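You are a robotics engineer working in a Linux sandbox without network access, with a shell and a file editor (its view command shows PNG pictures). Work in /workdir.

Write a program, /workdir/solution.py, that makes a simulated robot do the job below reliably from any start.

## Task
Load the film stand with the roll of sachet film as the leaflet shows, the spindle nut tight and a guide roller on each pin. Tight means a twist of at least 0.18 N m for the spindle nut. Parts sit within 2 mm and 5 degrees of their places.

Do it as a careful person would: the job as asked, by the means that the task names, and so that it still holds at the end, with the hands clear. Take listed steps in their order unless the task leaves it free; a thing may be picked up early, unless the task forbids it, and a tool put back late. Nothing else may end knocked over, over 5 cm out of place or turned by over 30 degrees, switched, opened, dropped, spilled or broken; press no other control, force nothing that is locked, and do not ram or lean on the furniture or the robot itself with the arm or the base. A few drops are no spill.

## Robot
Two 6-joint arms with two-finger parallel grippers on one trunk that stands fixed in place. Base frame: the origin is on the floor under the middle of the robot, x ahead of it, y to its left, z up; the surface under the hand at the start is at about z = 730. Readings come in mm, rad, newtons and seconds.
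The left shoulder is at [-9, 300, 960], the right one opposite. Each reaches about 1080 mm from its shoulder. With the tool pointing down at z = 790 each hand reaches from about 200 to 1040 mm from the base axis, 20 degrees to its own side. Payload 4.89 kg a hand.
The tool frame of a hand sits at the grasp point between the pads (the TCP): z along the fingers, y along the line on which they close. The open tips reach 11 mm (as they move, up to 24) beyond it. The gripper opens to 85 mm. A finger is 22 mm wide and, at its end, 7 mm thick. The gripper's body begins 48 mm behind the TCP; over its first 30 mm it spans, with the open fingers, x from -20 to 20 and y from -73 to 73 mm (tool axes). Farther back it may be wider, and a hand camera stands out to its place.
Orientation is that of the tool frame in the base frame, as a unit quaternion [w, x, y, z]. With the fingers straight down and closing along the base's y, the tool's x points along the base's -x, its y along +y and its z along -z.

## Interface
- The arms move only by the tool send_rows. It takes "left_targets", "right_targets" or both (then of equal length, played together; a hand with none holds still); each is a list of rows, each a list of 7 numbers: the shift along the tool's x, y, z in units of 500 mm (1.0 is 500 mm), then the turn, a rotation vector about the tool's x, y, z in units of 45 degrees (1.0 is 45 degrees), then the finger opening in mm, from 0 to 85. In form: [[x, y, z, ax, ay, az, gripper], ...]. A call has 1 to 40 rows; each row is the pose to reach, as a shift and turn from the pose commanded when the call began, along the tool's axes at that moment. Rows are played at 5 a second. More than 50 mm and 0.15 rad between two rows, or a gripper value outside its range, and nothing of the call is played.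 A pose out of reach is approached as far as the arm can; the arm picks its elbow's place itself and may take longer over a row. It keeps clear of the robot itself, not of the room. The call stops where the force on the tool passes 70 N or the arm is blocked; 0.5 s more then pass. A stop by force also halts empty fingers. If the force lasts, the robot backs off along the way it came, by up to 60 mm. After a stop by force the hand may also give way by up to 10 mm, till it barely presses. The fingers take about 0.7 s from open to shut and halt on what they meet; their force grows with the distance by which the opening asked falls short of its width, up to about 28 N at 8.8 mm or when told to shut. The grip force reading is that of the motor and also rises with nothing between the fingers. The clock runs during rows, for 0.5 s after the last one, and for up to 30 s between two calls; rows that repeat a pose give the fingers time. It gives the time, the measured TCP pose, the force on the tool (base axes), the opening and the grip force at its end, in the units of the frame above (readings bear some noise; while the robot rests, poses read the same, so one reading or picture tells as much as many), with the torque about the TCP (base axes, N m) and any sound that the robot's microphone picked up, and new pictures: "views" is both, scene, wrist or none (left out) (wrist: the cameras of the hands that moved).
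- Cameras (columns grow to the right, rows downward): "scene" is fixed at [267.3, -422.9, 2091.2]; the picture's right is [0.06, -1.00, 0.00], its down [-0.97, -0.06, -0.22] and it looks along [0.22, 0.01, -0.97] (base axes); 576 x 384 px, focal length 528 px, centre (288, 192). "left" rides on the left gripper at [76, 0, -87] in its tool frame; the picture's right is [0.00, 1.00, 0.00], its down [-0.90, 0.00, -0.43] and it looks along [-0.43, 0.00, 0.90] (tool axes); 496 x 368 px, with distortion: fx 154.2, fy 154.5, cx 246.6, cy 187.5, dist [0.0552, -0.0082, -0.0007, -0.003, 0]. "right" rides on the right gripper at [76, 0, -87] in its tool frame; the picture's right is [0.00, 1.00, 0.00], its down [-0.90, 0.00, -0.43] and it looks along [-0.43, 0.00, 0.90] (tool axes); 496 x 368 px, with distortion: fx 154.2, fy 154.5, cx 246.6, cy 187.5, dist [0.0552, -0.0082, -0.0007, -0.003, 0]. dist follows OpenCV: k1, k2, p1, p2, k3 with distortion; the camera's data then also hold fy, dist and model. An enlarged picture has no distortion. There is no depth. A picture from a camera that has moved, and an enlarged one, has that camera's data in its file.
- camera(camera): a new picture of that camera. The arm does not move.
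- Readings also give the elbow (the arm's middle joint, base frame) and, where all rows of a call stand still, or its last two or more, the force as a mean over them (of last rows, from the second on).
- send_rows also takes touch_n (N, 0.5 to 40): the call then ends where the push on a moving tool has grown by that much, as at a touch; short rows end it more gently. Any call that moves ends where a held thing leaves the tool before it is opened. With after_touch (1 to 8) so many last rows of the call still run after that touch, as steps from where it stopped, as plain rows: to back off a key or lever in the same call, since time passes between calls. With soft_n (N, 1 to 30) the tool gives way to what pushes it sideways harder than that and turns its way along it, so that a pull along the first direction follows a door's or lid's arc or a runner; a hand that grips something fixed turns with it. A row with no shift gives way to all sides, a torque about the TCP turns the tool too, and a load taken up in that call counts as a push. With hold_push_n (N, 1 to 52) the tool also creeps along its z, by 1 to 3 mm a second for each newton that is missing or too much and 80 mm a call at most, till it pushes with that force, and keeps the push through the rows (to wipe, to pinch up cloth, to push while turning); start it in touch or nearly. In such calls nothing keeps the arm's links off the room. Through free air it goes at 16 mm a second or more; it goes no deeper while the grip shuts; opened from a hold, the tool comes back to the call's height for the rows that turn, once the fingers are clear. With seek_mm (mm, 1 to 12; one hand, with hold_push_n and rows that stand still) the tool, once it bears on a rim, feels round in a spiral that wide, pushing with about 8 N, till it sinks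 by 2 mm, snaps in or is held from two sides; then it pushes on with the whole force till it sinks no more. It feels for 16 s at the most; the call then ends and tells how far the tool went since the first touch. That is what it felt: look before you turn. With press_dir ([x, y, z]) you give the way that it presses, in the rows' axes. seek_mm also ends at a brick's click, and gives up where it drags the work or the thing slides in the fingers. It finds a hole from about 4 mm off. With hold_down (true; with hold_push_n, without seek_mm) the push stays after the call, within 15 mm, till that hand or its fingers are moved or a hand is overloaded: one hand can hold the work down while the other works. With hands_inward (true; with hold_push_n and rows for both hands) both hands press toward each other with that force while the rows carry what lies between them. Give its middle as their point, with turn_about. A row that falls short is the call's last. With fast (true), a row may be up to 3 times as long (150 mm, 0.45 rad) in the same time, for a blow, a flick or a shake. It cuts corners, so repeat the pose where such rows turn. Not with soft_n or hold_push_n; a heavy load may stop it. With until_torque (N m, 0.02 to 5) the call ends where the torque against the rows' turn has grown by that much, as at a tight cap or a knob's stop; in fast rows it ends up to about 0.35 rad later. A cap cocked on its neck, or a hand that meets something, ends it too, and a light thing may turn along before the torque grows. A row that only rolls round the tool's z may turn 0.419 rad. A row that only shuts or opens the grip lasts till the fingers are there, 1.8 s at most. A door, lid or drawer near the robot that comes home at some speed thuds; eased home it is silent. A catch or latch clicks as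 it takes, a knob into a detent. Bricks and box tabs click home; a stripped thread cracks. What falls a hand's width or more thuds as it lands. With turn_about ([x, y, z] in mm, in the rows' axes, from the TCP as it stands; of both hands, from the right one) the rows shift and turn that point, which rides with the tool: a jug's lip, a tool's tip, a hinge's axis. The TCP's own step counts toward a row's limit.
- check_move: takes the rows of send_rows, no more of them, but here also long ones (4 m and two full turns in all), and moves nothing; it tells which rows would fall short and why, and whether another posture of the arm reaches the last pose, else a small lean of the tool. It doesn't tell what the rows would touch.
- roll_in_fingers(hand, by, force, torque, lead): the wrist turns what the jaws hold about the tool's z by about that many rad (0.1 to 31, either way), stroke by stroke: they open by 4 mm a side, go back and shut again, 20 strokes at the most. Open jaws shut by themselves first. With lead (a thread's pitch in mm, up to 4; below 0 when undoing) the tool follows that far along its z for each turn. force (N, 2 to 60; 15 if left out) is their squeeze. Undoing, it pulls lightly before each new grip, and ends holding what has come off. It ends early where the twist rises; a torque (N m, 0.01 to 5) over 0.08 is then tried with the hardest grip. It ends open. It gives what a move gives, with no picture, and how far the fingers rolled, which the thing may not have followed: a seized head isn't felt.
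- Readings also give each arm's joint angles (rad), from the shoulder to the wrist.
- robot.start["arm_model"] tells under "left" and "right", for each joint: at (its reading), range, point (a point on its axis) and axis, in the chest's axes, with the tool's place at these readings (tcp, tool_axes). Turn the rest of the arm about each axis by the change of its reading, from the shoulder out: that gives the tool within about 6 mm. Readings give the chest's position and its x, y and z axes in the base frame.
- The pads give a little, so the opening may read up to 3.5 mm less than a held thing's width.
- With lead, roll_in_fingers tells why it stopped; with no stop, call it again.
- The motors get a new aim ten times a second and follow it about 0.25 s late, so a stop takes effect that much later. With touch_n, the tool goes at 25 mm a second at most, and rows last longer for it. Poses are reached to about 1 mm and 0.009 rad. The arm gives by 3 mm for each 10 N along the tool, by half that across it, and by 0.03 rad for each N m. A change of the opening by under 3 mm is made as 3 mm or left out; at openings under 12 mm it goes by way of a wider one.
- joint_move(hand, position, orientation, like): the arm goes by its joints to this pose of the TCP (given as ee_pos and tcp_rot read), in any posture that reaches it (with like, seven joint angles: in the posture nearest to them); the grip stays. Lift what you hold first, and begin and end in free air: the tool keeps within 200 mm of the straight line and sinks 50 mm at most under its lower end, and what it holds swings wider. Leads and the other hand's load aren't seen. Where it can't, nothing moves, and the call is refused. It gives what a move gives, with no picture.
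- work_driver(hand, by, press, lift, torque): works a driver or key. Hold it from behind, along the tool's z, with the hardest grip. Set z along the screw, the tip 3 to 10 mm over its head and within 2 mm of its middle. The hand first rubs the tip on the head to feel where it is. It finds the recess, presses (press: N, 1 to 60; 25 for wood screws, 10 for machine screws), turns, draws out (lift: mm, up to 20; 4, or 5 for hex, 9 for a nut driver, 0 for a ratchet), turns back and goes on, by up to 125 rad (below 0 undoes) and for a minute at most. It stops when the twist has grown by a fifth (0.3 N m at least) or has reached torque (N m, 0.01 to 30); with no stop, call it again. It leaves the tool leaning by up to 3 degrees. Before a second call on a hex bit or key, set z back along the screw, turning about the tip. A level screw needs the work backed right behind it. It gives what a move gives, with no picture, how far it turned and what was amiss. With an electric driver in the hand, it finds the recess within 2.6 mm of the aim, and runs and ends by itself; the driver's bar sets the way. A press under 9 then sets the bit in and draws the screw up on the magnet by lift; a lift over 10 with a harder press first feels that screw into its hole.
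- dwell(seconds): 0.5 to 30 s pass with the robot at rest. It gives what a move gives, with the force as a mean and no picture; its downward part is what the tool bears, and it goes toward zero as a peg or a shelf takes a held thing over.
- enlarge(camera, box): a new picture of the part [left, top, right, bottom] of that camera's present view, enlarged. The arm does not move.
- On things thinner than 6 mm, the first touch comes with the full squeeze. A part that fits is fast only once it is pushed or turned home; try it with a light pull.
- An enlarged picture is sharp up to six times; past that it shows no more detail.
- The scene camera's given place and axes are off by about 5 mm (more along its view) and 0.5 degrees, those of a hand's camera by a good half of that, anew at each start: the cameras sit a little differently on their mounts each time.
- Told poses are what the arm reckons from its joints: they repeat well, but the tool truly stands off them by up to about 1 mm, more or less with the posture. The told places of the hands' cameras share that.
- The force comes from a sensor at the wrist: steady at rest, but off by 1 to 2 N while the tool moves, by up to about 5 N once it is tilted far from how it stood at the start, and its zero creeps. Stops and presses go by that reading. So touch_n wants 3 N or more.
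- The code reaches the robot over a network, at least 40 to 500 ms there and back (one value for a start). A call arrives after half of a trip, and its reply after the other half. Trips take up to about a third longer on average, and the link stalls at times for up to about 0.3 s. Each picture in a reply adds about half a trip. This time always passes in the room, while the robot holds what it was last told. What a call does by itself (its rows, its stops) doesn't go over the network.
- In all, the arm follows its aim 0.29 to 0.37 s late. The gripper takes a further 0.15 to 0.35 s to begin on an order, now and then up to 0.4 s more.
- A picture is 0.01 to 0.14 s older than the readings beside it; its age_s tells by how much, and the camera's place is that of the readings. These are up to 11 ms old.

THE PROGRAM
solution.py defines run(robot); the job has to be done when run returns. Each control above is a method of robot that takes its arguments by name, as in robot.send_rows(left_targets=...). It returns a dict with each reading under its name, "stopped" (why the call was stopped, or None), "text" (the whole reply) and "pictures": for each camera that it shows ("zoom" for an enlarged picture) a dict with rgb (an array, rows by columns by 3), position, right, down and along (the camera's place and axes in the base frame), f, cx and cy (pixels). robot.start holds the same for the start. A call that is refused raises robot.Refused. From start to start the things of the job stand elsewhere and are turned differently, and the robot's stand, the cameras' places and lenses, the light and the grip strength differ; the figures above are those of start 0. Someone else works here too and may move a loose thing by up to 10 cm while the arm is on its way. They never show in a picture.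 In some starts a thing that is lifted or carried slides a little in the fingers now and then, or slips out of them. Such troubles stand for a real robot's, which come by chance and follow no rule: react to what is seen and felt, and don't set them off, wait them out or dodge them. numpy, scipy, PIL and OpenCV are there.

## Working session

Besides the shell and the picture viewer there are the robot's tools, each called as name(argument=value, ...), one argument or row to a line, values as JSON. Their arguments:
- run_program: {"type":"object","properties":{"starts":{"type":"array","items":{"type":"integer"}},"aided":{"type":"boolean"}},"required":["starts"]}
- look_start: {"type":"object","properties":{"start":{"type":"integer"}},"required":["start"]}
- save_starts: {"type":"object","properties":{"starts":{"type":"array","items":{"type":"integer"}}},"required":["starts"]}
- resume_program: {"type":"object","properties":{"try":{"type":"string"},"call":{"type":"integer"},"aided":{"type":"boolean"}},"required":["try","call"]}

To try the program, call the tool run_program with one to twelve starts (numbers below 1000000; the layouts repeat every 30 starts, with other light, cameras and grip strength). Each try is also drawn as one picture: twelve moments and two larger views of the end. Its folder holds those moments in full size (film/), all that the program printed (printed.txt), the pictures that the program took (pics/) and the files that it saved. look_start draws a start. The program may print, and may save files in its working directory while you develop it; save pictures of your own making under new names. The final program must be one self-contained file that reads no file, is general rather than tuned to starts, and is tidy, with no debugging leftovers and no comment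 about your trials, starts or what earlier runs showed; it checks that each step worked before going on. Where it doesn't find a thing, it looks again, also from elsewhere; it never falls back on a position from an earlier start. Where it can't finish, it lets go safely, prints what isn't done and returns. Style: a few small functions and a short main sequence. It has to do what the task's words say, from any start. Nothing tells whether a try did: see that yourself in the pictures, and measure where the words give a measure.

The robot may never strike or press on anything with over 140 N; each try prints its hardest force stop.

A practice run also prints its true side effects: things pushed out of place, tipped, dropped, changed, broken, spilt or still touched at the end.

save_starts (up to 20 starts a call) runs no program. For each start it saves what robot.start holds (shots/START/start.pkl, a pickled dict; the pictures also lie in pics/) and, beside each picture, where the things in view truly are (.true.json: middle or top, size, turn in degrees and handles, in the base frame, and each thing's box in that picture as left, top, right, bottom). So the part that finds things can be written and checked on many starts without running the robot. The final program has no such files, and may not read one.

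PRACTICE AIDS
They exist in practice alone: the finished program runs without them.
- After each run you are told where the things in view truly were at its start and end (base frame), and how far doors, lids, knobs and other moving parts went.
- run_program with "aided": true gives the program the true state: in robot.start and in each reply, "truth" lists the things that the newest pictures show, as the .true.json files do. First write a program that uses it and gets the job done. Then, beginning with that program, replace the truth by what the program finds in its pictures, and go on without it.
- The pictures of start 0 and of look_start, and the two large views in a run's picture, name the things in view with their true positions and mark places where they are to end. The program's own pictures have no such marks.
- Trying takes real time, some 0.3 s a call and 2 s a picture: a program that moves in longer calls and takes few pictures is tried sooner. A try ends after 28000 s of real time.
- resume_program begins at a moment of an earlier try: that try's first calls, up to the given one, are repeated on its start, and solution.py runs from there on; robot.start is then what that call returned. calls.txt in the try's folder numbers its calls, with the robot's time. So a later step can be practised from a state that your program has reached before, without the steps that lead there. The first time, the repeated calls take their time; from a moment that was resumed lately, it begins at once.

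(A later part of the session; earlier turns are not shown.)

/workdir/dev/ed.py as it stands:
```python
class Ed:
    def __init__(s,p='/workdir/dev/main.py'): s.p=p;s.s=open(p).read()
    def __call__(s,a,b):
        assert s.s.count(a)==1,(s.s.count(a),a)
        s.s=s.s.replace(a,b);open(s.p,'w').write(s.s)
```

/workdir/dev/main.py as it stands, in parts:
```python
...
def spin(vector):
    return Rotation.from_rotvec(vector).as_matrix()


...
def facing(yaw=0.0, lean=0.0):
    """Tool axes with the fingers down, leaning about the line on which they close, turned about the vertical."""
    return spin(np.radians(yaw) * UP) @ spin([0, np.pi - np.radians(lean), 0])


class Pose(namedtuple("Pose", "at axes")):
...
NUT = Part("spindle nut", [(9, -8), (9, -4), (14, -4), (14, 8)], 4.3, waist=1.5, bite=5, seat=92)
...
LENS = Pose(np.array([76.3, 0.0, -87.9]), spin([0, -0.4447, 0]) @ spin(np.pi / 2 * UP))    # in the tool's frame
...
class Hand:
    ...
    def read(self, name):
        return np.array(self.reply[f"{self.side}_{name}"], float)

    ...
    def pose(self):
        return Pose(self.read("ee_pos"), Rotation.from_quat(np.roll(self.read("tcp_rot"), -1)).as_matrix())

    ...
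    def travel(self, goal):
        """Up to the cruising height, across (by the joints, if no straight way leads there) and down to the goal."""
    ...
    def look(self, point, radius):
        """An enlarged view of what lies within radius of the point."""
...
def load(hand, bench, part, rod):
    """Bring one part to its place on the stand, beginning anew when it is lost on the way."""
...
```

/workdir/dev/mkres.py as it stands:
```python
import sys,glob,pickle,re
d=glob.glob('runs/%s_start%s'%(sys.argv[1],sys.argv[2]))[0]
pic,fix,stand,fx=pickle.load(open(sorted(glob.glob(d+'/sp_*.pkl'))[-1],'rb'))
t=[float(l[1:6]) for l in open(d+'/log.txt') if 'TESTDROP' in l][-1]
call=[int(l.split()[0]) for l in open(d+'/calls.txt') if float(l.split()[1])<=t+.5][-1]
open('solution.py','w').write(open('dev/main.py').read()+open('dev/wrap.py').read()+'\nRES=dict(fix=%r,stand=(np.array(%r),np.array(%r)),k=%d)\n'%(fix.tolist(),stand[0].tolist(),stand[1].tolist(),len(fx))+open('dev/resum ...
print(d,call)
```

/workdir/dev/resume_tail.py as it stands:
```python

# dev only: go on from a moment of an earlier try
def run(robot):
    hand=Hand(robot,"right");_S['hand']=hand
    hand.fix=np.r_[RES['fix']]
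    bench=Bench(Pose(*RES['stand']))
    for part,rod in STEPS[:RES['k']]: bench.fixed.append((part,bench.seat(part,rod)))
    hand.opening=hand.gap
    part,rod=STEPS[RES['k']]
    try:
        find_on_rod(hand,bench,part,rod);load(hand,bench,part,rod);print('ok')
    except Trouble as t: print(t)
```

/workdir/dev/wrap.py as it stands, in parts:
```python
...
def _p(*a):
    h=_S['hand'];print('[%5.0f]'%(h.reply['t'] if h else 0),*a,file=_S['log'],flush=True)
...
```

```bash
cd /workdir && python3 dev/sum.py 040; grep -h "MEASURE\|rolled" runs/040_*/log.txt | grep -v "7 None" | cut -c1-330
```

```text
94 | ring z0.5, hub z0.5, roll z1.2, cone z0.1, nut z8.4, tight, tight, roller z2.6, roller z1.9, 584s
201 | ring z0.3, hub z-0.1, T(the film roll is no longer where it was seen@126), roll z0.7, cone z-0.1, nut z8.4, tight, roller z1.1, roller z1.3, 547s
228 | ring z0.3, hub z0.2, roll z0.6, cone z-0.4, nut z8.1, tight, roller z1.1, roller slid4 z1., 592s
254 | ring z0.5, hub z0.7, roll z0.9, cone z0.1, nut z8.7, tight, roller z1.5, roller z1.1, 668s
265 | ring z0.7, hub z1., roll z1.2, cone z-0.2, T(the spindle nut is no longer where it was seen@241), nut z8.7, tight, tight, roller z2.5, roller z2.5, 604s
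[  416] rolled 0.681 2 the twist at the wrist rose to the torque asked for [634.6, -375.2, 867.4] []
[  431] rolled 3.002 4 None [634.8, -375.3, 867.2] []
[  622] MEASURE grip 28.6 slope 0.0049 tight 0.234 -42:0.03 -41:0.06 -38:0.05 -37:0.07 -34:0.05 -33:0.07 -30:0.04 -29:0.09 -26:0.04 -25:0.10 -23:0.08 -22:0.12 -19:0.11 -18:0.13 -15:0.12 -14:0.21 -11:0.20 -10:0.16 -7:0.23 -6:0.23
[  396] rolled 10.559 8 the twist at the wrist rose to the torque asked for [634.6, -374.4, 865.7] []
[  462] rolled 3.002 2 None [634.5, -374.3, 865.5] []
[  672] MEASURE grip 24.2 slope 0.0066 tight 0.223 -42:0.03 -41:0.02 -38:0.03 -37:0.03 -35:0.03 -33:0.05 -30:0.03 -29:-0.02 -26:0.05 -25:0.06 -23:0.07 -21:0.09 -19:0.08 -18:0.12 -14:0.10 -14:0.14 -11:0.15 -11:0.15 -8:0.18
[  451] rolled 9.913 8 None [634.7, -324.5, 868.6] []
[  527] rolled 0.489 2 the twist at the wrist rose to the torque asked for [635.1, -324.9, 868.5] []
[  542] rolled 3.002 3 None [634.7, -324.8, 868.7] []
[  463] rolled 0.593 2 the twist at the wrist rose to the torque asked for [685.5, -475.0, 867.8] []
[  478] rolled 0.0 2 the twist at the wrist rose to the torque asked for [685.4, -475.0, 867.7] []
[  688] MEASURE grip 37.9 slope 0.0056 tight 0.246 -42:0.04 -42:0.05 -38:0.06 -38:0.06 -35:0.06 -34:0.05 -30:0.03 -30:0.09 -26:0.06 -26:0.08 -23:0.09 -22:0.09 -19:0.12 -18:0.15 -15:0.18 -14:0.13 -11:0.25 -10:0.21 -7:0.21
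[  436] rolled 0.314 2 the twist at the wrist rose to the torque asked for [634.6, -426.1, 868.9] []
[  450] rolled 0.0 2 the twist at the wrist rose to the torque asked for [634.6, -426.1, 868.9] []
[  653] MEASURE grip 38.9 slope 0.0071 tight 0.287 -42:0.05 -40:0.06 -38:0.05 -36:0.05 -34:0.04 -32:0.05 -30:0.08 -28:0.09 -26:0.09 -24:0.11 -22:0.11 -20:0.10 -18:0.14 -16:0.14 -15:0.18 -13:0.19 -11:0.17 -8:0.25 -8:0.26 -5:0.27 -5:0.30
```

```bash
cd /workdir && for d in runs/040_start94 runs/018_start94 runs/040_start265 runs/034_start265 runs/040_start201 runs/030_start201; do echo $d; grep "on rod" $d/log.txt | cut -c1-100| awk '{printf "%s | ", substr($0,16)} END{print ""}'; done; sed -n '/rolled 0.0/,$p' runs/040_start94/log.txt | cut -c1-170 | head -40
```

```text
runs/040_start94
brake ring [ 0.1 -0.4  0.5] tilt 1.9 | flanged hub [ 0.5 -0.1  0.5] tilt 0.2 | film roll [ 0.3 -0.   1.2] tilt 0.2 | clamping cone [0.3 0.2 0.1] tilt 0.4 | spindle nut [-0.3 -0.1  8.4] tilt 0.7 | spindle nut [-0.3 -0.   8.2] tilt 0.8 | spindle nut [-0.3  0.2  4.8] tilt 0.6 | spindle nut [-0.6 -0.3  1.7] tilt 1.1 | spindle nut [-0.3 -0.3  1.1] tilt 0.8 | guide roller [-0.6 -0.2  2.6] tilt 0.4 | guide roller [-0.   0.2  1.9] tilt 0.4 | 
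runs/018_start94
brake ring [0.3 0.  0.4] tilt 2.0 | flanged hub [ 0.3 -0.2  0.5] tilt 0.2 | film roll [ 0.2 -0.1  1.2] tilt 0.2 | clamping cone [ 0.3  0.1 -0.1] tilt 0.4 | spindle nut [-0.3  0.2  8.5] tilt 0.9 | spindle nut [-0.3 -0.1  8.1] tilt 0.7 | spindle nut [-0.3  0.2  4.7] tilt 0.6 | spindle nut [-0.6  0.1  1.5] tilt 0.4 | spindle nut [-0.3  0.   1.3] tilt 0.8 | guide roller [-0.7 -0.1  2.4] tilt 0.4 | guide roller [-0.5 -0.   1.8] tilt 0.3 | 
runs/040_start265
brake ring [ 0.1 -0.1  0.7] tilt 1.6 | flanged hub [0.6 0.  1. ] tilt 0.2 | film roll [0.2 0.  1.2] tilt 0.1 | clamping cone [ 0.4 -0.  -0.2] tilt 0.2 | spindle nut None | spindle nut [-0.8  0.3  8.7] tilt 1.1 | spindle nut [-0.6  0.4  8.6] tilt 1.1 | spindle nut [-0.4  0.5  4.5] tilt 0.8 | spindle nut [-0.7  0.2  1.2] tilt 1.0 | spindle nut [-0.6  0.4  0.6] tilt 1.1 | guide roller [-1.2  0.   2.5] tilt 0.5 | guide roller [-0.7  0.2  2.5] tilt 0.6 | 
runs/034_start265
brake ring [0.  0.6 0.2] tilt 1.9 | flanged hub [0.4 0.2 0.3] tilt 0.3 | film roll [-0.6 -0.1  1.1] tilt 0.2 | clamping cone [ 0.3 -0.4 -0.3] tilt 0.3 | spindle nut [-0.3  0.4  8. ] tilt 0.7 | spindle nut [-0.4  0.2  8.2] tilt 1.0 | spindle nut [-0.6  0.4  4.7] tilt 1.0 | spindle nut [-0.3  0.2  0.8] tilt 0.7 | spindle nut [-0.6  0.3  0.9] tilt 0.8 | guide roller [-0.4  0.1  2.3] tilt 0.5 | guide roller [-0.2 -0.   1.5] tilt 0.4 | 
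runs/040_start201
brake ring [0.3 0.2 0.3] tilt 1.1 | flanged hub [ 0.  -0.3 -0.1] tilt 0.2 | film roll None | film roll [-0.  -0.2  0.7] tilt 0.1 | clamping cone [ 0.1  0.1 -0.1] tilt 0.3 | spindle nut [-0.4  0.1  8.4] tilt 0.2 | spindle nut [-0.5  0.4  8.4] tilt 0.5 | spindle nut [-0.3  0.4  5. ] tilt 0.7 | spindle nut [-0.5  0.7  1.3] tilt 1.4 | spindle nut [-0.5  0.   1.5] tilt 0.1 | guide roller [-0.1  0.   1.1] tilt 0.3 | guide roller [ 0.  -0.3  1.3] tilt 0.3 | 
runs/030_start201
brake ring [-0.1  0.1  0.2] tilt 1.1 | flanged hub [0.6 0.5 0.1] tilt 0.3 | film roll [ 0.1 -0.   0.4] tilt 0.1 | clamping cone [-0.   0.1 -0.2] tilt 0.4 | spindle nut [-0.2  0.3  8.3] tilt 0.2 | spindle nut [-0.2  0.2  8.4] tilt 0.2 | spindle nut [-0.6  0.3  4.8] tilt 0.7 | spindle nut [-0.3  0.3  1.3] tilt 1.0 | spindle nut [-0.5  0.6  0.8] tilt 0.6 | guide roller [-0.4  0.1  1.2] tilt 0.3 | guide roller [-0.   0.1  1. ] tilt 0.3 | 
[  450] rolled 0.0 2 the twist at the wrist rose to the torque asked for [634.6, -426.1, 868.9] []
[  471]    fit#44 spindle nut [ 634.3 -426.4  847.1] tilt 0.8 agr 0.70 d [-0.3 -0.3  1.1]
[  471] on rod spindle nut [-0.3 -0.3  1.1] tilt 0.8
[  476]    survey#45 roller 1.02 [ 757 -492  771] t0
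[  476]    fit#46 guide roller [ 755.8 -492.3  772.5] tilt 0.4 agr 0.80 d [-1.6  0.   1.5]
[  476] grasp guide roller [ 755.8 -492.3  771. ] tilt 0.0 tool z [0.0, 0.0, -1.0] y [-0.0, 1.0, 0.0] lean 0 held [ 0.  -0.  29.8] open 36.0 room 52.2 head 36.0
[  482]    fit#47 guide roller [ 755.  -492.5  772.8] tilt 0.5 agr 0.82 d [-0.8 -0.2  1.8]
[  489] picked gap 20.1 force 38.8
[  489]    mount plan (30, np.float64(55.0))
[  496]    fit#48 guide roller [ 608.9 -500.1  863.9] tilt 0.3 agr 0.68 d [ 0.7  0.5 -0.6]
[  496]    held [-0.9  0.1 30.4] axis [-0.004, -0.008, -1.0] change [-0.9  0.1  0.6]
[  499]    fit#49 guide roller [ 608.2 -501.5  843.1] tilt 0.1 agr 0.65 d [-0.2 -0.3  0.4]
[  499]    held [-0.5 -0.  30. ] axis [-0.004, -0.005, -1.0] change [ 0.4 -0.2 -0.4]
[  499]    mount plan (30, np.float64(55.0))
[  513]    fit#50 guide roller [ 607.8 -501.3  787.6] tilt 0.4 agr 0.85 d [-0.6 -0.2  2.6]
[  513] on rod guide roller [-0.6 -0.2  2.6] tilt 0.4
[  517]    survey#51 
[  520]    survey#52 
[  527]    survey#53 
[  530]    survey#54 
[  534]    survey#55 roller 0.96 [ 540 -170  771] t0
[  539]    survey#56 roller 0.96 [ 539 -173  771] t0
[  539]    fit#57 guide roller [ 537.4 -173.2  772.6] tilt 0.4 agr 0.87 d [-1.6 -0.   1.6]
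[  539] grasp guide roller [ 537.4 -173.2  771. ] tilt 0.0 tool z [-0.0, -0.0, -1.0] y [-0.0, 1.0, -0.0] lean 0 held [-0.   0.  29.8] open 36.0 room 45.2 head 36.0
[  545]    fit#58 guide roller [ 537.3 -173.4  771.5] tilt 0.1 agr 0.76 d [-0.1 -0.1  0.5]
[  552] picked gap 20.1 force 39.2
[  552]    mount plan (0, np.float64(55.0))
[  561]    fit#59 guide roller [ 657.9 -532.6  865.2] tilt 0.7 agr 0.61 d [0.7 0.1 0.7]
[  561]    held [-0.7  0.1 29. ] axis [-0.004, -0.006, -1.0] change [-0.7  0.1 -0.7]
[  564]    fit#60 guide roller [ 656.7 -533.1  842.5] tilt 0.3 agr 0.68 d [ 0.3 -0.  -0.5]
[  564]    held [-1.   0.1 29.5] axis [-0.009, -0.004, -1.0] change [-0.3 -0.   0.5]
[  564]    mount plan (0, np.float64(55.0))
[  578]    fit#61 guide roller [ 656.3 -533.   786.9] tilt 0.4 agr 0.90 d [-0.   0.2  1.9]
[  578] on rod guide roller [-0.   0.2  1.9] tilt 0.4
[  584] END cpu 21
[  653] MEASURE grip 38.9 slope 0.0071 tight 0.287 -42:0.05 -40:0.06 -38:0.05 -36:0.05 -34:0.04 -32:0.05 -30:0.08 -28:0.09 -26:0.09 -24:0.11 -22:0.11 -20:0.10 -18:0.14 -1
```

```bash
cd /workdir && python3 - <<'EOF'
import glob,re,numpy as np,collections
D=collections.defaultdict(list);A=collections.defaultdict(list)
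for fn in glob.glob('runs/0[1-4]*/log.txt'):
    L=open(fn).read().split('\n');tight=False
    for p,l in zip(L,L[1:]):
        if 'torque asked' in l: tight=True
        m=re.search(r'on rod (\w+ \w+) \[([^\]]*)\]',l)
        if m:
            v=[float(x) for x in m.group(2).split()];n=m.group(1)
            if 'nut' in n:
                if not tight: 
                    if v[2]>7: n='nut top'
                    else: continue
            D[n].append(v)
            a=re.search(r'agr ([0-9.]+)',p)
            if a: A[n].append(float(a.group(1)))
for n,v in D.items():
    v=np.array(v);print(n,len(v),'z',np.percentile(v[:,2],[0,50,95,100]).round(1),'xy',np.percentile(np.hypot(v[:,0],v[:,1]),[50,95,100]).round(1),'agr',np.percentile(A[n],[0,5,50]).round(2))
A=collections.defaultdict(list)
for fn in glob.glob('runs/0[1-4]*/log.txt'):
    L=open(fn).read().split('\n')
    for p,l in zip(L,L[1:]):
        a=re.search(r'fit#\d+ (\w+ \w+) .*agr ([0-9.]+)',p)
        if a and '    held ' in l: A[a.group(1)].append(float(a.group(2)))
for n,v in A.items(): print('held',n,len(v),np.percentile(v,[0,5,50]).round(2))
EOF
```

```text
brake ring 61 z [-0.1  0.4  0.9  1.1] xy [0.4 0.6 0.8] agr [0.62 0.66 0.72]
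flanged hub 60 z [-0.1  0.4  0.8  1. ] xy [0.3 0.6 0.8] agr [0.49 0.52 0.61]
film roll 59 z [0.3 0.8 1.2 1.4] xy [0.6 0.8 0.9] agr [0.76 0.79 0.84]
clamping cone 61 z [-0.4  0.1  2.7  2.8] xy [0.4 0.7 0.8] agr [0.71 0.72 0.78]
nut top 104 z [7.8 8.4 8.7 8.9] xy [0.5 0.8 1. ] agr [0.68 0.7  0.78]
spindle nut 51 z [0.2 1.2 1.6 2.4] xy [0.6 1.  1.1] agr [0.62 0.64 0.74]
guide roller 102 z [0.7 1.5 2.4 3. ] xy [0.4 0.9 1.3] agr [0.83 0.87 0.92]
held brake ring 124 [0.61 0.67 0.75]
held flanged hub 123 [0.53 0.56 0.64]
held film roll 119 [0.58 0.65 0.74]
held clamping cone 112 [0.69 0.72 0.79]
held spindle nut 114 [0.63 0.71 0.81]
held guide roller 207 [0.56 0.63 0.74]
```

```bash
cd /workdir && grep -E "on rod clamping cone \[[^]]* 2\.[0-9]* *\]" runs/0*/log.txt | cut -c1-120; grep -E "on rod spindle nut \[[^]]* 2\.[0-9]* *\]" runs/0*/log.txt | cut -c1-120
```

```text
runs/017_start74/log.txt:[  192] on rod clamping cone [ 0.2 -0.2  2.6] tilt 0.4
runs/017_start74/log.txt:[  200] on rod clamping cone [ 0.4 -0.4  2.7] tilt 0.3
runs/017_start74/log.txt:[  209] on rod clamping cone [ 0.3 -0.2  2.8] tilt 0.3
runs/017_start74/log.txt:[  217] on rod clamping cone [ 0.3 -0.4  2.8] tilt 0.3
runs/017_start74/log.txt:[  225] on rod clamping cone [ 0.3 -0.3  2.6] tilt 0.4
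runs/017_start74/log.txt:[  233] on rod clamping cone [ 0.4 -0.1  2.7] tilt 0.3
runs/018_start102/log.txt:[  443] on rod spindle nut [-0.8  0.3  2.8] tilt 1.0
runs/018_start102/log.txt:[  468] on rod spindle nut [-1.1  0.3  2.4] tilt 0.8
runs/019_start135/log.txt:[  582] on rod spindle nut [-2.2 -0.   2.2] tilt 1.0
runs/019_start135/log.txt:[  661] on rod spindle nut [-2.6  0.   2.1] tilt 5.7
runs/019_start135/log.txt:[  897] on rod spindle nut [-2.7  0.4  2.5] tilt 2.8
```

```bash
cd /workdir && grep "on rod\|rolled\|TROUBLE" runs/017_start74/log.txt | cut -c1-150| head -12; echo; grep "on rod\|rolled\|TROUBLE" runs/018_start102/log.txt | cut -c1-150; grep -B1 "on rod spindle" runs/018_start102/log.txt | grep fit | tail -2;  echo; grep "on rod\|rolled\|TROUBLE\|DROP" runs/019_start135/log.txt | cut -c1-150 | tail -24
```

```text
[   67] on rod brake ring [0.1 0.5 0.5] tilt 1.2
[  107] on rod flanged hub [-0.1 -0.1  0.4] tilt 0.3
[  155] on rod film roll [ 0.6 -0.   0.7] tilt 0.1
[  192] on rod clamping cone [ 0.2 -0.2  2.6] tilt 0.4
[  196] TROUBLE in pick : the clamping cone is no longer where it was seen
[  200] on rod clamping cone [ 0.4 -0.4  2.7] tilt 0.3
[  205] TROUBLE in pick : the clamping cone is no longer where it was seen
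[  209] on rod clamping cone [ 0.3 -0.2  2.8] tilt 0.3
[  213] TROUBLE in pick : the clamping cone is no longer where it was seen
[  217] on rod clamping cone [ 0.3 -0.4  2.8] tilt 0.3
[  221] TROUBLE in pick : the clamping cone is no longer where it was seen
[  225] on rod clamping cone [ 0.3 -0.3  2.6] tilt 0.4

[   54] TROUBLE in pick : the fingers did not close on the brake ring as they should
[   62] on rod brake ring None
[  111] on rod brake ring [ 0.2 -0.1  1.1] tilt 1.5
[  146] on rod flanged hub [0.5 0.2 0.8] tilt 0.2
[  189] on rod film roll [ 0.3 -0.4  1.4] tilt 0.1
[  227] on rod clamping cone [ 0.5 -0.3  0.3] tilt 0.4
[  283] on rod spindle nut [-0.5  0.1  8.5] tilt 0.3
[  287] on rod spindle nut [-0.6  0.4  8.8] tilt 0.6
[  290] rolled 18.5 7 None [684.7, -376.0, 872.2] []
[  366] on rod spindle nut [-0.7  0.2  5.2] tilt 0.8
[  370] rolled 18.5 7 None [684.4, -375.6, 867.8] []
[  443] on rod spindle nut [-0.8  0.3  2.8] tilt 1.0
[  447] rolled 1.379 2 the twist at the wrist rose to the torque asked for [684.7, -375.4, 868.7] []
[  468] on rod spindle nut [-1.1  0.3  2.4] tilt 0.8
[  506] on rod guide roller [-0.2 -0.1  3. ] tilt 0.4
[  537] on rod guide roller [-0.3  0.1  2.6] tilt 0.4
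[  582] on rod guide roller [-0.3  0.1  2. ] tilt 0.3
[  443]    fit#53 spindle nut [ 684.  -375.3  848.1] tilt 1.0 agr 0.60 d [-0.8  0.3  2.8]
[  468]    fit#54 spindle nut [ 683.7 -375.3  847.7] tilt 0.8 agr 0.64 d [-1.1  0.3  2.4]

[  343] on rod film roll [ 0.6 -0.   0.8] tilt 0.1
[  367] TESTDROP clamping cone 0 13
[  370] on rod clamping cone None
[  414] on rod clamping cone [ 0.4 -0.2  0.3] tilt 0.2
[  444] TESTDROP spindle nut 5 8
[  448] on rod spindle nut None
[  500] on rod spindle nut [-1.6 -0.   0.7] tilt 1.6
[  503] on rod spindle nut [-1.5  0.1  0.9] tilt 5.2
[  506] rolled 18.675 7 None [634.1, -425.3, 868.3] []
[  582] on rod spindle nut [-2.2 -0.   2.2] tilt 1.0
[  586] rolled 18.675 7 None [634.9, -425.6, 869.7] []
[  661] on rod spindle nut [-2.6  0.   2.1] tilt 5.7
[  665] rolled 18.675 7 None [634.8, -425.6, 868.2] []
[  740] on rod spindle nut [-3.  -0.   3.1] tilt 2.4
[  744] rolled 18.5 7 None [635.5, -425.1, 870.0] []
[  819] on rod spindle nut [-2.   0.1  1.2] tilt 1.5
[  823] rolled 18.5 7 None [634.6, -425.4, 868.3] []
[  897] on rod spindle nut [-2.7  0.4  2.5] tilt 2.8
[  901] rolled 18.675 7 None [635.5, -424.9, 869.2] []
[  977] on rod spindle nut [-2.9  0.2  4.5] tilt 2.0
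[  981] rolled 6.109 3 the grip shut on nothing [635.2, -425.5, 874.0] []
[ 1026] on rod spindle nut [-2.   0.4  0.9] tilt 4.9
[ 1030] rolled 18.5 7 None [635.2, -425.1, 867.5] []
[ 1098] TROUBLE in tighten : the nut is not tight
```

```bash
cd /workdir && python3 - <<'EOF'
import sys;sys.path.insert(0,'dev')
from ed import Ed
rep=Ed()
rep('''NUT_PITCH = 1.25
''','''NUT_PITCH = 1.25
THREAD_LENGTH = 7.5     # the nut stands this far above its seat when it is put on
''')
rep('''MOUNTING_LEAN = 60 ''','''SEATED = 4.0            # a part that is seen less far than this above its seat is home
MOUNTING_LEAN = 60 ''')
rep("< (11 if part is NUT else 4):","< SEATED + THREAD_LENGTH * (part is NUT):")
rep("if tight and height < 2.5:","if tight and height < SEATED:")
EOF
sed -n 14,28p dev/main.py; ls runs/ | head -30; ls start0/pics
```

```text
UP = np.array([0.0, 0.0, 1.0])
PLATE_HEIGHT = 754.0    # roughly, until the hand has touched the stand
CRUISE = 945.0          # at this height of the TCP, a held part passes over everything on the table
STANDOFF = 45.0         # from this far back the hand looks at a part before it takes it
SEATED = 4.0            # a part that is seen less far than this above its seat is home
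MOUNTING_LEAN = 60      # degrees: a part gripped farther than this from its axis has to be turned over first
NUT_TORQUE = 0.25       # N m that the wrist has to feel at the nut
LAST_TORQUE = 0.38      # N m of the last turn, if the fingers can give that much
NUT_PITCH = 1.25
THREAD_LENGTH = 7.5     # the nut stands this far above its seat when it is put on


class Trouble(Exception):
    """A step did not come out as it should."""
002_start1
004_start25
005_start0
006_start0
006_start2
007_start0
008_start0
009_start0
010_start0
011_start0
012_start0
013_start0
014_start30
014_start33
014_start38
014_start41
014_start52
014_start55
015_start0
016_start0
017_start63
017_start68
017_start71
017_start74
017_start82
017_start85
018_start100
018_start102
018_start103
018_start104
000_left.json
000_left.png
000_right.json
000_right.png
000_scene.json
000_scene.png
```

```bash
cd /workdir && cat dev/main.py > solution.py; cat >> solution.py <<'EOF'

def run(robot):
    hand=Hand(robot,"right")
    P=np.array([947,-510,863.])
    ax=facing(180,0)
    ax=facing(0,0)@spin([0,np.radians(-45),0])
    if ax[0,2]<0: ax=facing(0,0)@spin([0,np.radians(45),0])
    cam=ax@LENS.axes
    tool=Pose(P-270*cam[:,2]-ax@LENS.at,ax)
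    print(tool.at,ax[:,2],cam[:,2])
    hand.travel(tool)
    for i,dy in enumerate((-85,85)):
        v=hand.look(P+[0,dy,0],125);cv2.imwrite('leaf%d.png'%i,v.rgb[::-1,::-1,::-1].astype(np.uint8))
    v=hand.look(np.array([685,-490,800.]),80);cv2.imwrite('leaf2.png',v.rgb[::-1,::-1,::-1].astype(np.uint8))
EOF
```

```text
(no output)
```

resume_program(
  try="034_start265",
  call=304,
)

```text
start 265: the program ran to its end; ended at 570 s after 7 calls; force stops 0; side effects: none; picture: runs/041_start265/film.png
truly, at the start (base frame, mm): cork brake ring middle [594.0, -670.0, 744.0], turned 99.0 degrees; flanged hub middle [783.0, -350.0, 750.0], turned -163.0 degrees; film roll middle [500.0, -653.0, 768.0], turned -167.0 degrees; clamping cone middle [653.0, -850.0, 750.0], turned -55.0 degrees; guide roller middle [766.0, -214.0, 771.0], turned 23.0 degrees; guide roller middle [607.0, -213.0, 771.0], turned -172.0 degrees; spindle nut middle [811.0, -608.0, 748.0], turned 81.0 degrees; film stand base middle [685.0, -510.0, 798.0], turned -90.0 degrees; film stand work board middle [675.0, -510.0, 741.0], turned -90.0 degrees; kitchen scale tare button middle [614.0, 295.0, 779.0], slid to -0.0 (shut 0.0, open 2.0)
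truly, at the end (base frame, mm): flanged hub middle [685.0, -475.0, 772.0], turned -169.0 degrees; film roll middle [685.0, -475.0, 797.0], turned -168.0 degrees; guide roller middle [659.0, -550.0, 785.0], turned 53.0 degrees; guide roller middle [707.0, -582.0, 785.0], turned -172.0 degrees; film stand leaflet middle [947.0, -510.0, 863.0], turned -90.0 degrees; film stand base middle [685.0, -510.0, 798.0], turned -90.0 degrees; film stand work board middle [675.0, -510.0, 741.0], turned -90.0 degrees; kitchen scale tare button middle [614.0, 295.0, 779.0], slid to -0.0 (shut 0.0, open 2.0); kitchen scale middle [700.0, 350.0, 769.0], turned -90.0 degrees
truly, parts that move: kitchen scale tare button slides from 0 (shut) to 2 (open) mm: -0 at the start, -0 to -0 on the way, -0 at the end
[ 808.6260995  -510.          945.01676739] [ 0.70710678  0.         -0.70710678] [ 0.94252161  0.         -0.33414521]
```

```bash
cd /workdir && python3 -c "
import cv2,numpy as np
ims=[cv2.imread('runs/041_start265/leaf%d.png'%i) for i in (1,0)];print(ims[0].shape)
cv2.imwrite('dev/m.png',np.hstack([cv2.resize(i,None,fx=750/i.shape[1],fy=750/i.shape[1],interpolation=cv2.INTER_CUBIC) for i in ims]))"
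```

```text
(369, 496, 3)
```

View /workdir/dev/m.png

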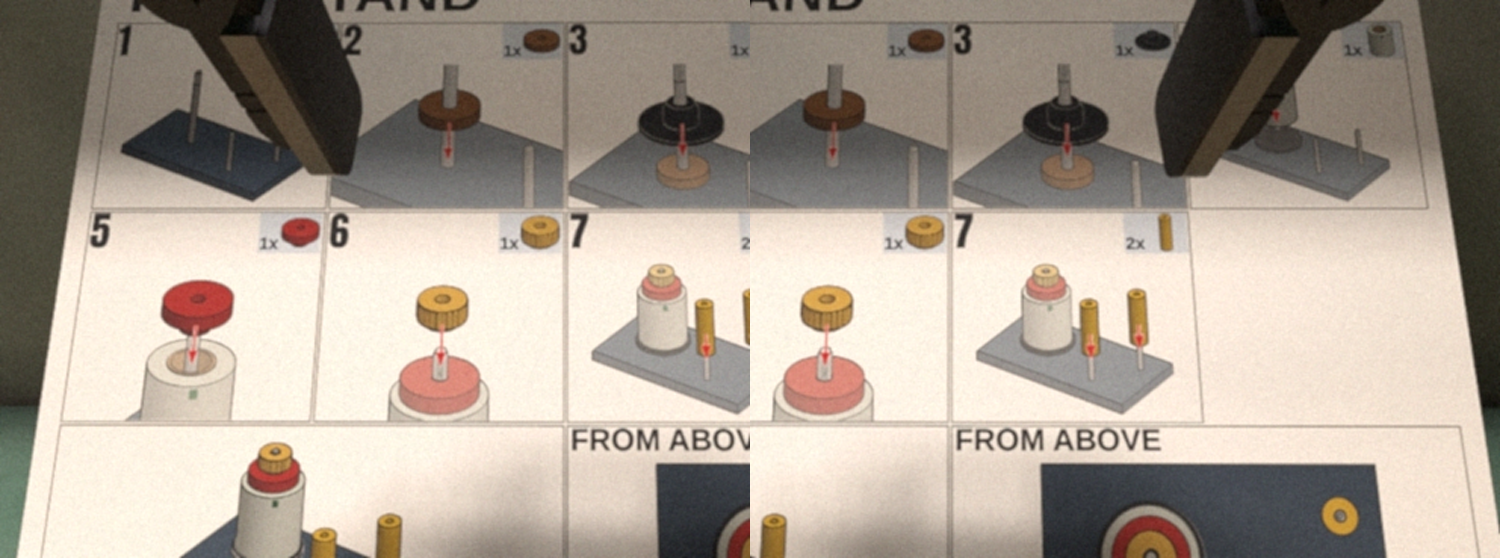

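```bash
cd /workdir && python3 - <<'EOF'
import glob,json,collections
C=collections.defaultdict(collections.Counter)
for fn in glob.glob('shots/*/**/*scene*.true.json',recursive=True):
    d=json.load(open(fn))
    for t in (d if isinstance(d,list) else d.get('things',d.get('truth'))):
        if 'tilt' in t: C[t['name']][t['tilt']]+=1
for k,v in C.items(): print(k,dict(v))
EOF
grep -h "grasp film roll" runs/0[1-4]*/log.txt | awk '{for(i=1;i<=NF;i++) if($i=="tilt") print int($(i+1)/10)*10}' | sort -n | uniq -c
python3 -c "
import cv2,numpy as np
cv2.imwrite('dev/m.png',cv2.imread('runs/041_start265/leaf2.png'))"; ls runs/034_start265/ov_*roll.jpg
```

```text
cork brake ring {0: 103, 24: 3, 28: 4}
flanged hub {0: 110}
film roll {0: 106, 18: 4}
clamping cone {0: 110}
guide roller {0: 210, 90: 10}
spindle nut {0: 106, 42: 4}
film stand base {0: 98}
film stand work board {0: 97}
film stand leaflet {0: 4}
kitchen scale {0: 4}
jar lid {0: 2}
bean jar {0: 2}
     65 0
      4 10
      2 80
runs/034_start265/ov_017_roll.jpg
runs/034_start265/ov_018_roll.jpg
runs/034_start265/ov_019_roll.jpg
runs/034_start265/ov_020_roll.jpg
runs/034_start265/ov_021_roll.jpg
```

```bash
cd /workdir && python3 dev/mkres.py 028 150
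```

```text
runs/028_start150 55
```

resume_program(
  try="028_start150",
  call=55,
)

```text
start 150: the program ran to its end; ended at 226 s after 176 calls; force stops 0; side effects: none; picture: runs/042_start150/film.png
truly, at the start (base frame, mm): cork brake ring middle [495.0, -167.0, 744.0], turned 96.0 degrees; flanged hub middle [688.0, -134.0, 750.0], turned -106.0 degrees; film roll middle [566.0, -657.0, 771.0], turned 176.0 degrees; clamping cone middle [662.0, -699.0, 750.0], turned 70.0 degrees; guide roller middle [743.0, -278.0, 771.0], turned 5.0 degrees; guide roller middle [558.0, -225.0, 771.0], turned -74.0 degrees; spindle nut middle [732.0, -504.0, 748.0], turned -53.0 degrees; film stand base middle [635.0, -410.0, 798.0], turned -90.0 degrees; film stand work board middle [625.0, -410.0, 741.0], turned -90.0 degrees; film stand leaflet middle [907.0, -398.0, 863.0], turned -90.0 degrees
truly, at the end (base frame, mm): cork brake ring middle [639.0, -496.0, 772.0], turned 28.0 degrees; flanged hub middle [688.0, -134.0, 750.0], turned -106.0 degrees; film roll middle [566.0, -657.0, 771.0], turned 176.0 degrees; clamping cone middle [662.0, -699.0, 750.0], turned 70.0 degrees; guide roller middle [743.0, -278.0, 771.0], turned 5.0 degrees; guide roller middle [558.0, -225.0, 771.0], turned -74.0 degrees; spindle nut middle [732.0, -504.0, 748.0], turned -53.0 degrees; film stand base middle [635.0, -410.0, 798.0], turned -90.0 degrees; film stand work board middle [625.0, -410.0, 741.0], turned -90.0 degrees; film stand leaflet middle [907.0, -398.0, 863.0], turned -90.0 degrees; kitchen scale tare button middle [564.0, 395.0, 779.0], slid to -0.0 (shut 0.0, open 2.0); kitchen scale middle [650.0, 450.0, 769.0], turned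 -90.0 degrees
truly, parts that move: kitchen scale tare button slides from 0 (shut) to 2 (open) mm: -0 at the start, -0 to -0 on the way, -0 at the end
the brake ring can't be gripped where it lies
```

```bash
cd /workdir && python3 dev/mkres.py 028 149
```

```text
runs/028_start149 317
```

resume_program(
  try="028_start149",
  call=317,
)

```text
start 149: the program ran to its end; ended at 517 s after 62 calls; force stops 0; side effects: none; picture: runs/043_start149/film.png
truly, at the start (base frame, mm): cork brake ring middle [473.0, -61.0, 744.0], turned 114.0 degrees; flanged hub middle [658.0, -68.0, 750.0], turned 136.0 degrees; film roll middle [609.0, -773.0, 771.0], turned -89.0 degrees; clamping cone middle [467.0, -471.0, 750.0], turned 56.0 degrees; guide roller middle [774.0, -196.0, 771.0], turned -40.0 degrees; guide roller middle [586.0, 17.0, 771.0], turned -56.0 degrees; spindle nut middle [555.0, -480.0, 748.0], turned 5.0 degrees; film stand base middle [635.0, -410.0, 798.0], turned -90.0 degrees; film stand work board middle [625.0, -410.0, 741.0], turned -90.0 degrees
truly, at the end (base frame, mm): cork brake ring middle [635.0, -375.0, 758.0], turned 115.0 degrees; flanged hub middle [635.0, -375.0, 772.0], turned -164.0 degrees; film roll middle [635.0, -376.0, 797.0], turned -82.0 degrees; clamping cone middle [635.0, -375.0, 827.0], turned 56.0 degrees; guide roller middle [774.0, -196.0, 771.0], turned -40.0 degrees; guide roller middle [586.0, 17.0, 771.0], turned -56.0 degrees; spindle nut middle [635.0, -375.0, 853.0], turned 54.0 degrees; film stand base middle [635.0, -410.0, 798.0], turned -90.0 degrees; film stand work board middle [625.0, -410.0, 741.0], turned -90.0 degrees; film stand leaflet middle [897.0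, -410.0, 863.0], turned -90.0 degrees; kitchen scale tare button middle [564.0, 395.0, 779.0], slid to -0.0 (shut 0.0, open 2.0); kitchen scale middle [650.0, 450.0, 769.0], turned -90.0 degrees
truly, parts that move: kitchen scale tare button slides from 0 (shut) to 2 (open) mm: -0 at the start, -0 to -0 on the way, -0 at the end
ok
```

```bash
cd /workdir && python3 dev/mkres.py 019 137
```

```text
runs/019_start137 196
```

resume_program(
  try="019_start137",
  call=196,
)

```text
start 137: the program ran to its end; ended at 366 s after 85 calls; force stops 0; side effects: none; picture: runs/044_start137/film.png
truly, at the start (base frame, mm): cork brake ring middle [507.0, -327.0, 744.0], turned 29.0 degrees; flanged hub middle [653.0, -61.0, 750.0], turned -95.0 degrees; film roll middle [491.0, -545.0, 771.0], turned 69.0 degrees; clamping cone middle [545.0, -656.0, 750.0], turned 119.0 degrees; guide roller middle [733.0, -318.0, 771.0], turned -94.0 degrees; guide roller middle [552.0, -99.0, 771.0], turned 69.0 degrees; spindle nut middle [718.0, -433.0, 748.0], turned -35.0 degrees; film stand base middle [635.0, -360.0, 798.0], turned -90.0 degrees; film stand work board middle [625.0, -360.0, 741.0], turned -90.0 degrees
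truly, at the end (base frame, mm): cork brake ring middle [635.0, -325.0, 758.0], turned 38.0 degrees; flanged hub middle [635.0, -325.0, 772.0], turned -98.0 degrees; film roll middle [636.0, -325.0, 797.0], turned 70.0 degrees; clamping cone middle [635.0, -325.0, 827.0], turned 119.0 degrees; guide roller middle [733.0, -318.0, 771.0], turned -94.0 degrees; guide roller middle [552.0, -99.0, 771.0], turned 69.0 degrees; spindle nut middle [635.0, -325.0, 853.0], turned -110.0 degrees; film stand base middle [635.0, -360.0, 798.0], turned -90.0 degrees; film stand work board middle [625.0, -360.0, 741.0], turned -90.0 degrees; film stand leaflet middle [897.0, -360.0, 863.0], turned -90.0 degrees; kitchen scale tare button middle [564.0, 445.0, 779.0], slid to -0.0 (shut 0.0, open 2.0); kitchen scale middle [650.0, 500.0, 769.0], turned -90.0 degrees
truly, parts that move: kitchen scale tare button slides from 0 (shut) to 2 (open) mm: -0 at the start, -0 to -0 on the way, -0 at the end
ok
```

```bash
cd /workdir && python3 dev/mkres.py 019 138
```

```text
runs/019_start138 219
```

resume_program(
  try="019_start138",
  call=219,
)

```text
start 138: the program ran to its end; ended at 394 s after 82 calls; force stops 0; side effects: none; picture: runs/045_start138/film.png
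truly, at the start (base frame, mm): cork brake ring middle [460.0, -460.0, 742.0], turned 75.0 degrees; flanged hub middle [722.0, -112.0, 750.0], turned 162.0 degrees; film roll middle [544.0, -735.0, 771.0], turned 33.0 degrees; clamping cone middle [543.0, -390.0, 750.0], turned -72.0 degrees; guide roller middle [761.0, -181.0, 771.0], turned 14.0 degrees; guide roller middle [490.0, -7.0, 771.0], turned 144.0 degrees; spindle nut middle [599.0, -550.0, 748.0], turned -50.0 degrees; film stand base middle [635.0, -410.0, 798.0], turned -90.0 degrees; film stand work board middle [625.0, -410.0, 741.0], turned -90.0 degrees; kitchen scale tare button middle [564.0, 395.0, 779.0], slid to -0.0 (shut 0.0, open 2.0)
truly, at the end (base frame, mm): cork brake ring middle [635.0, -375.0, 758.0], turned 150.0 degrees; flanged hub middle [635.0, -375.0, 772.0], turned 168.0 degrees; film roll middle [636.0, -375.0, 797.0], turned 7.0 degrees; clamping cone middle [635.0, -375.0, 827.0], turned -101.0 degrees; guide roller middle [761.0, -181.0, 771.0], turned 14.0 degrees; guide roller middle [490.0, -7.0, 771.0], turned 144.0 degrees; spindle nut middle [599.0, -550.0, 748.0], turned -50.0 degrees; film stand base middle [635.0, -410.0, 798.0], turned -90.0 degrees; film stand work board middle [625.0, -410.0, 741.0], turned -90.0 degrees; film stand leaflet middle [897.0, -410.0, 863.0], turned -90.0 degrees; kitchen scale tare button middle [564.0, 395.0, 779.0], slid to -0.0 (shut 0.0, open 2.0); kitchen scale middle [650.0, 450.0, 769.0], turned -90.0 degrees
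truly, parts that move: kitchen scale tare button slides from 0 (shut) to 2 (open) mm: -0 at the start, -0 to -0 on the way, -0 at the end
ok
```

```bash
cd /workdir && for r in 042 043 044 045; do python3 dev/sum.py $r; done
```

```text
150 | T(the brake ring can't be gripped where it lies@87), T(the brake ring can't be gripped where it lies@87), T(the brake ring can't be gripped where it lies@106), T(the brake ring can't be gripped where it lies@106), T(the brake ring can't be gripped where it lies@123), T(the brake ring can't be gripped where it lies@123), T(the brake ring can't be gripped where it lies@142), T(the brake ring can't be gripped where it lies@142), T(the brake ring can't be gripped where it lies@161), T(the brake ring can't be gripped where it lies@161), T(the brake ring can't be gripped where it lies@178), T(the brake ring can't be gripped where it lies@178), T(the brake ring can't be gripped where it lies@197), T(the brake ring can't be gripped where it lies@197), T(the brake ring can't be gripped where it lies@216), T(the brake ring can't be gripped where it lies@216)
149 | nut x4 slid3 z8.3
137 | setdown, nut z8.7
138 | setdown, cone z-0.1
```

```bash
cd /workdir && cat dev/main.py dev/wrap.py > solution.py; cat >> solution.py <<'EOF'

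def run(robot):
    hand=Hand(robot,"right")
    at=np.array([685,-475,910.])
    for yaw in (0,-80,-150,120,0,80,160,-110,0):
        try:
            hand.travel(Pose(at,facing(yaw)))
            _p(yaw,hand.pose.at,hand.read('joint angles').round(2).tolist())
        except (Trouble,robot.Refused) as t: _p(yaw,'ERR',t)
EOF
```

```text
(no output)
```

resume_program(
  try="034_start265",
  call=304,
)

```text
start 265: the program ran to its end; ended at 627 s after 38 calls; force stops 0; side effects: none; picture: runs/046_start265/film.png
truly, at the start (base frame, mm): cork brake ring middle [594.0, -670.0, 744.0], turned 99.0 degrees; flanged hub middle [783.0, -350.0, 750.0], turned -163.0 degrees; film roll middle [500.0, -653.0, 768.0], turned -167.0 degrees; clamping cone middle [653.0, -850.0, 750.0], turned -55.0 degrees; guide roller middle [766.0, -214.0, 771.0], turned 23.0 degrees; guide roller middle [607.0, -213.0, 771.0], turned -172.0 degrees; spindle nut middle [811.0, -608.0, 748.0], turned 81.0 degrees; film stand base middle [685.0, -510.0, 798.0], turned -90.0 degrees; film stand work board middle [675.0, -510.0, 741.0], turned -90.0 degrees; kitchen scale tare button middle [614.0, 295.0, 779.0], slid to -0.0 (shut 0.0, open 2.0)
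truly, at the end (base frame, mm): flanged hub middle [685.0, -475.0, 772.0], turned -169.0 degrees; film roll middle [685.0, -475.0, 797.0], turned -168.0 degrees; clamping cone middle [685.0, -475.0, 827.0], turned -55.0 degrees; guide roller middle [659.0, -550.0, 785.0], turned 53.0 degrees; guide roller middle [707.0, -582.0, 785.0], turned -172.0 degrees; spindle nut middle [685.0, -475.0, 846.0], turned 67.0 degrees; film stand base middle [685.0, -510.0, 798.0], turned -90.0 degrees; film stand work board middle [675.0, -510.0, 741.0], turned -90.0 degrees; film stand leaflet middle [947.0, -510.0, 863.0], turned -90.0 degrees; kitchen scale tare button middle [614.0, 295.0, 779.0], slid to -0.0 (shut 0.0, open 2.0); kitchen scale middle [700.0, 350.0, 769.0], turned -90.0 degrees
truly, parts that move: kitchen scale tare button slides from 0 (shut) to 2 (open) mm: -0 at the start, -0 to -0 on the way, -0 at the end
```

```bash
cd /workdir && cat runs/046_start265/log.txt | cut -c1-220
```

```text
[  569] 0 [ 684.5 -475.4  910.4] [-0.3, 0.42, 0.0, 1.68, 2.1, 1.57, -0.3]
[  574] -80 [ 684.5 -475.   910.1] [-0.3, 0.42, 0.0, 1.67, 2.09, 1.57, 1.09]
[  580] -150 [ 685.2 -475.2  910.3] [-0.3, 0.42, 0.0, 1.68, 2.1, 1.57, 2.31]
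[  589] SWING [-0.3, 0.33, 0.0, 1.54, 1.87, 1.57, 2.31] -> [-0.3, 0.33, 0.0, 1.54, 1.87, 1.57, -2.4] None
[  591] 120 [ 684.9 -475.   910.2] [-0.3, 0.42, 0.0, 1.68, 2.1, 1.57, -2.4]
[  598] 0 [ 685.5 -475.3  910.3] [-0.3, 0.42, 0.0, 1.66, 2.08, 1.57, -0.3]
[  604] 80 [ 684.2 -475.3  910.9] [-0.3, 0.42, 0.0, 1.67, 2.09, 1.58, -1.7]
[  609] 160 ERR a pose was out of reach
[  618] SWING [-0.3, 0.33, 0.0, 1.54, 1.87, 1.58, -3.06] -> [-0.3, 0.33, 0.0, 1.54, 1.87, 1.58, 1.61] None
[  620] -110 [ 684.9 -474.9  910.1] [-0.3, 0.42, 0.0, 1.67, 2.09, 1.57, 1.62]
[  627] 0 [ 685.  -475.3  910.2] [-0.3, 0.42, 0.0, 1.67, 2.1, 1.58, -0.3]
```

```bash
cd /workdir && cp dev/main.py solution.py && (python3 -m pyflakes solution.py 2>&1 | head); awk 'length>120{print FNR": "length}' solution.py; grep -n "open(\|pickle\|truth\|debug\|TODO" solution.py; sed -n '/^def let_go/,$p' solution.py
```

```text
python3.13: No module named pyflakes
def let_go(hand):
    """Put back whatever the hand still holds, and raise the hand."""
    with suppress(Trouble):
        if hand.holding and hand.taken_at:
            set_down(hand, hand.taken_at)
    hand.move(cruising(hand.pose), 20)


def load(hand, bench, part, rod):
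    """Bring one part to its place on the stand, beginning anew when it is lost on the way."""
    seat, pose, why = bench.seat(part, rod), None, f"the {part.name} does not settle in its place"
    for _ in range(8):
        pose = pose or find_part(hand, bench, part)
        try:
            held = pick(hand, bench, part, pose)
            if angle(held.axis, -UP) > MOUNTING_LEAN:
                turn_over(hand, bench, part, held)
            else:
                mount(hand, bench, part, rod, held)
        except Trouble as trouble:
            why = str(trouble)
            let_go(hand)
        pose = find_on_rod(hand, bench, part, rod)
        if pose and pose.at[2] - seat.at[2] < SEATED + THREAD_LENGTH * (part is NUT):
            bench.fixed.append((part, seat))
            return
    raise Trouble(why)


def tighten(hand, bench):
    """Run the nut down its thread till the wrist feels the torque with the nut on the cone."""
    seat, tight = bench.seat(NUT, 0), False
    for attempt in range(8):
        pose = find_on_rod(hand, bench, NUT, 0)
        if pose is None:
            break
        height = pose.at[2] - seat.at[2]
        if tight and height < SEATED:
            return
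        hand.opening = NUT.width + 14
        tool = Pose(seat.at + (max(height, 0) + NUT.waist - NUT.bite + tip_reach(NUT.width)) * UP, facing())
        hand.move(tool.shifted(25 * UP))
        hand.feel(tool)
        tight = hand.twist(by=22, force=15, lead=NUT_PITCH, torque=NUT_TORQUE if attempt < 4 else 0.85 * NUT_TORQUE)
        if tight:
            hand.twist(by=3, force=60, torque=LAST_TORQUE)
        hand.move(hand.pose.shifted(25 * UP), 10)
    raise Trouble("the nut is not tight")


def run(robot):
    hand, left = Hand(robot, "right"), Hand(robot, "left")
    todo = list(STEPS)
    try:
        left.move(Pose(np.array([400.0, 350.0, 1100.0]), facing()))
        bench = Bench(measure_stand(hand))
        for part, rod in STEPS:
            load(hand, bench, part, rod)
            if part is NUT:
                tighten(hand, bench)
            todo.pop(0)
        hand.travel(Pose(bench.stand.place([-200, 0, 230]), facing()))
        print("The film stand is loaded.")
    except (Trouble, robot.Refused) as trouble:
        print(f"Not done: {', '.join(part.name for part, _ in todo)} ({trouble}).")
        with suppress(Trouble, robot.Refused):
            let_go(hand)
```

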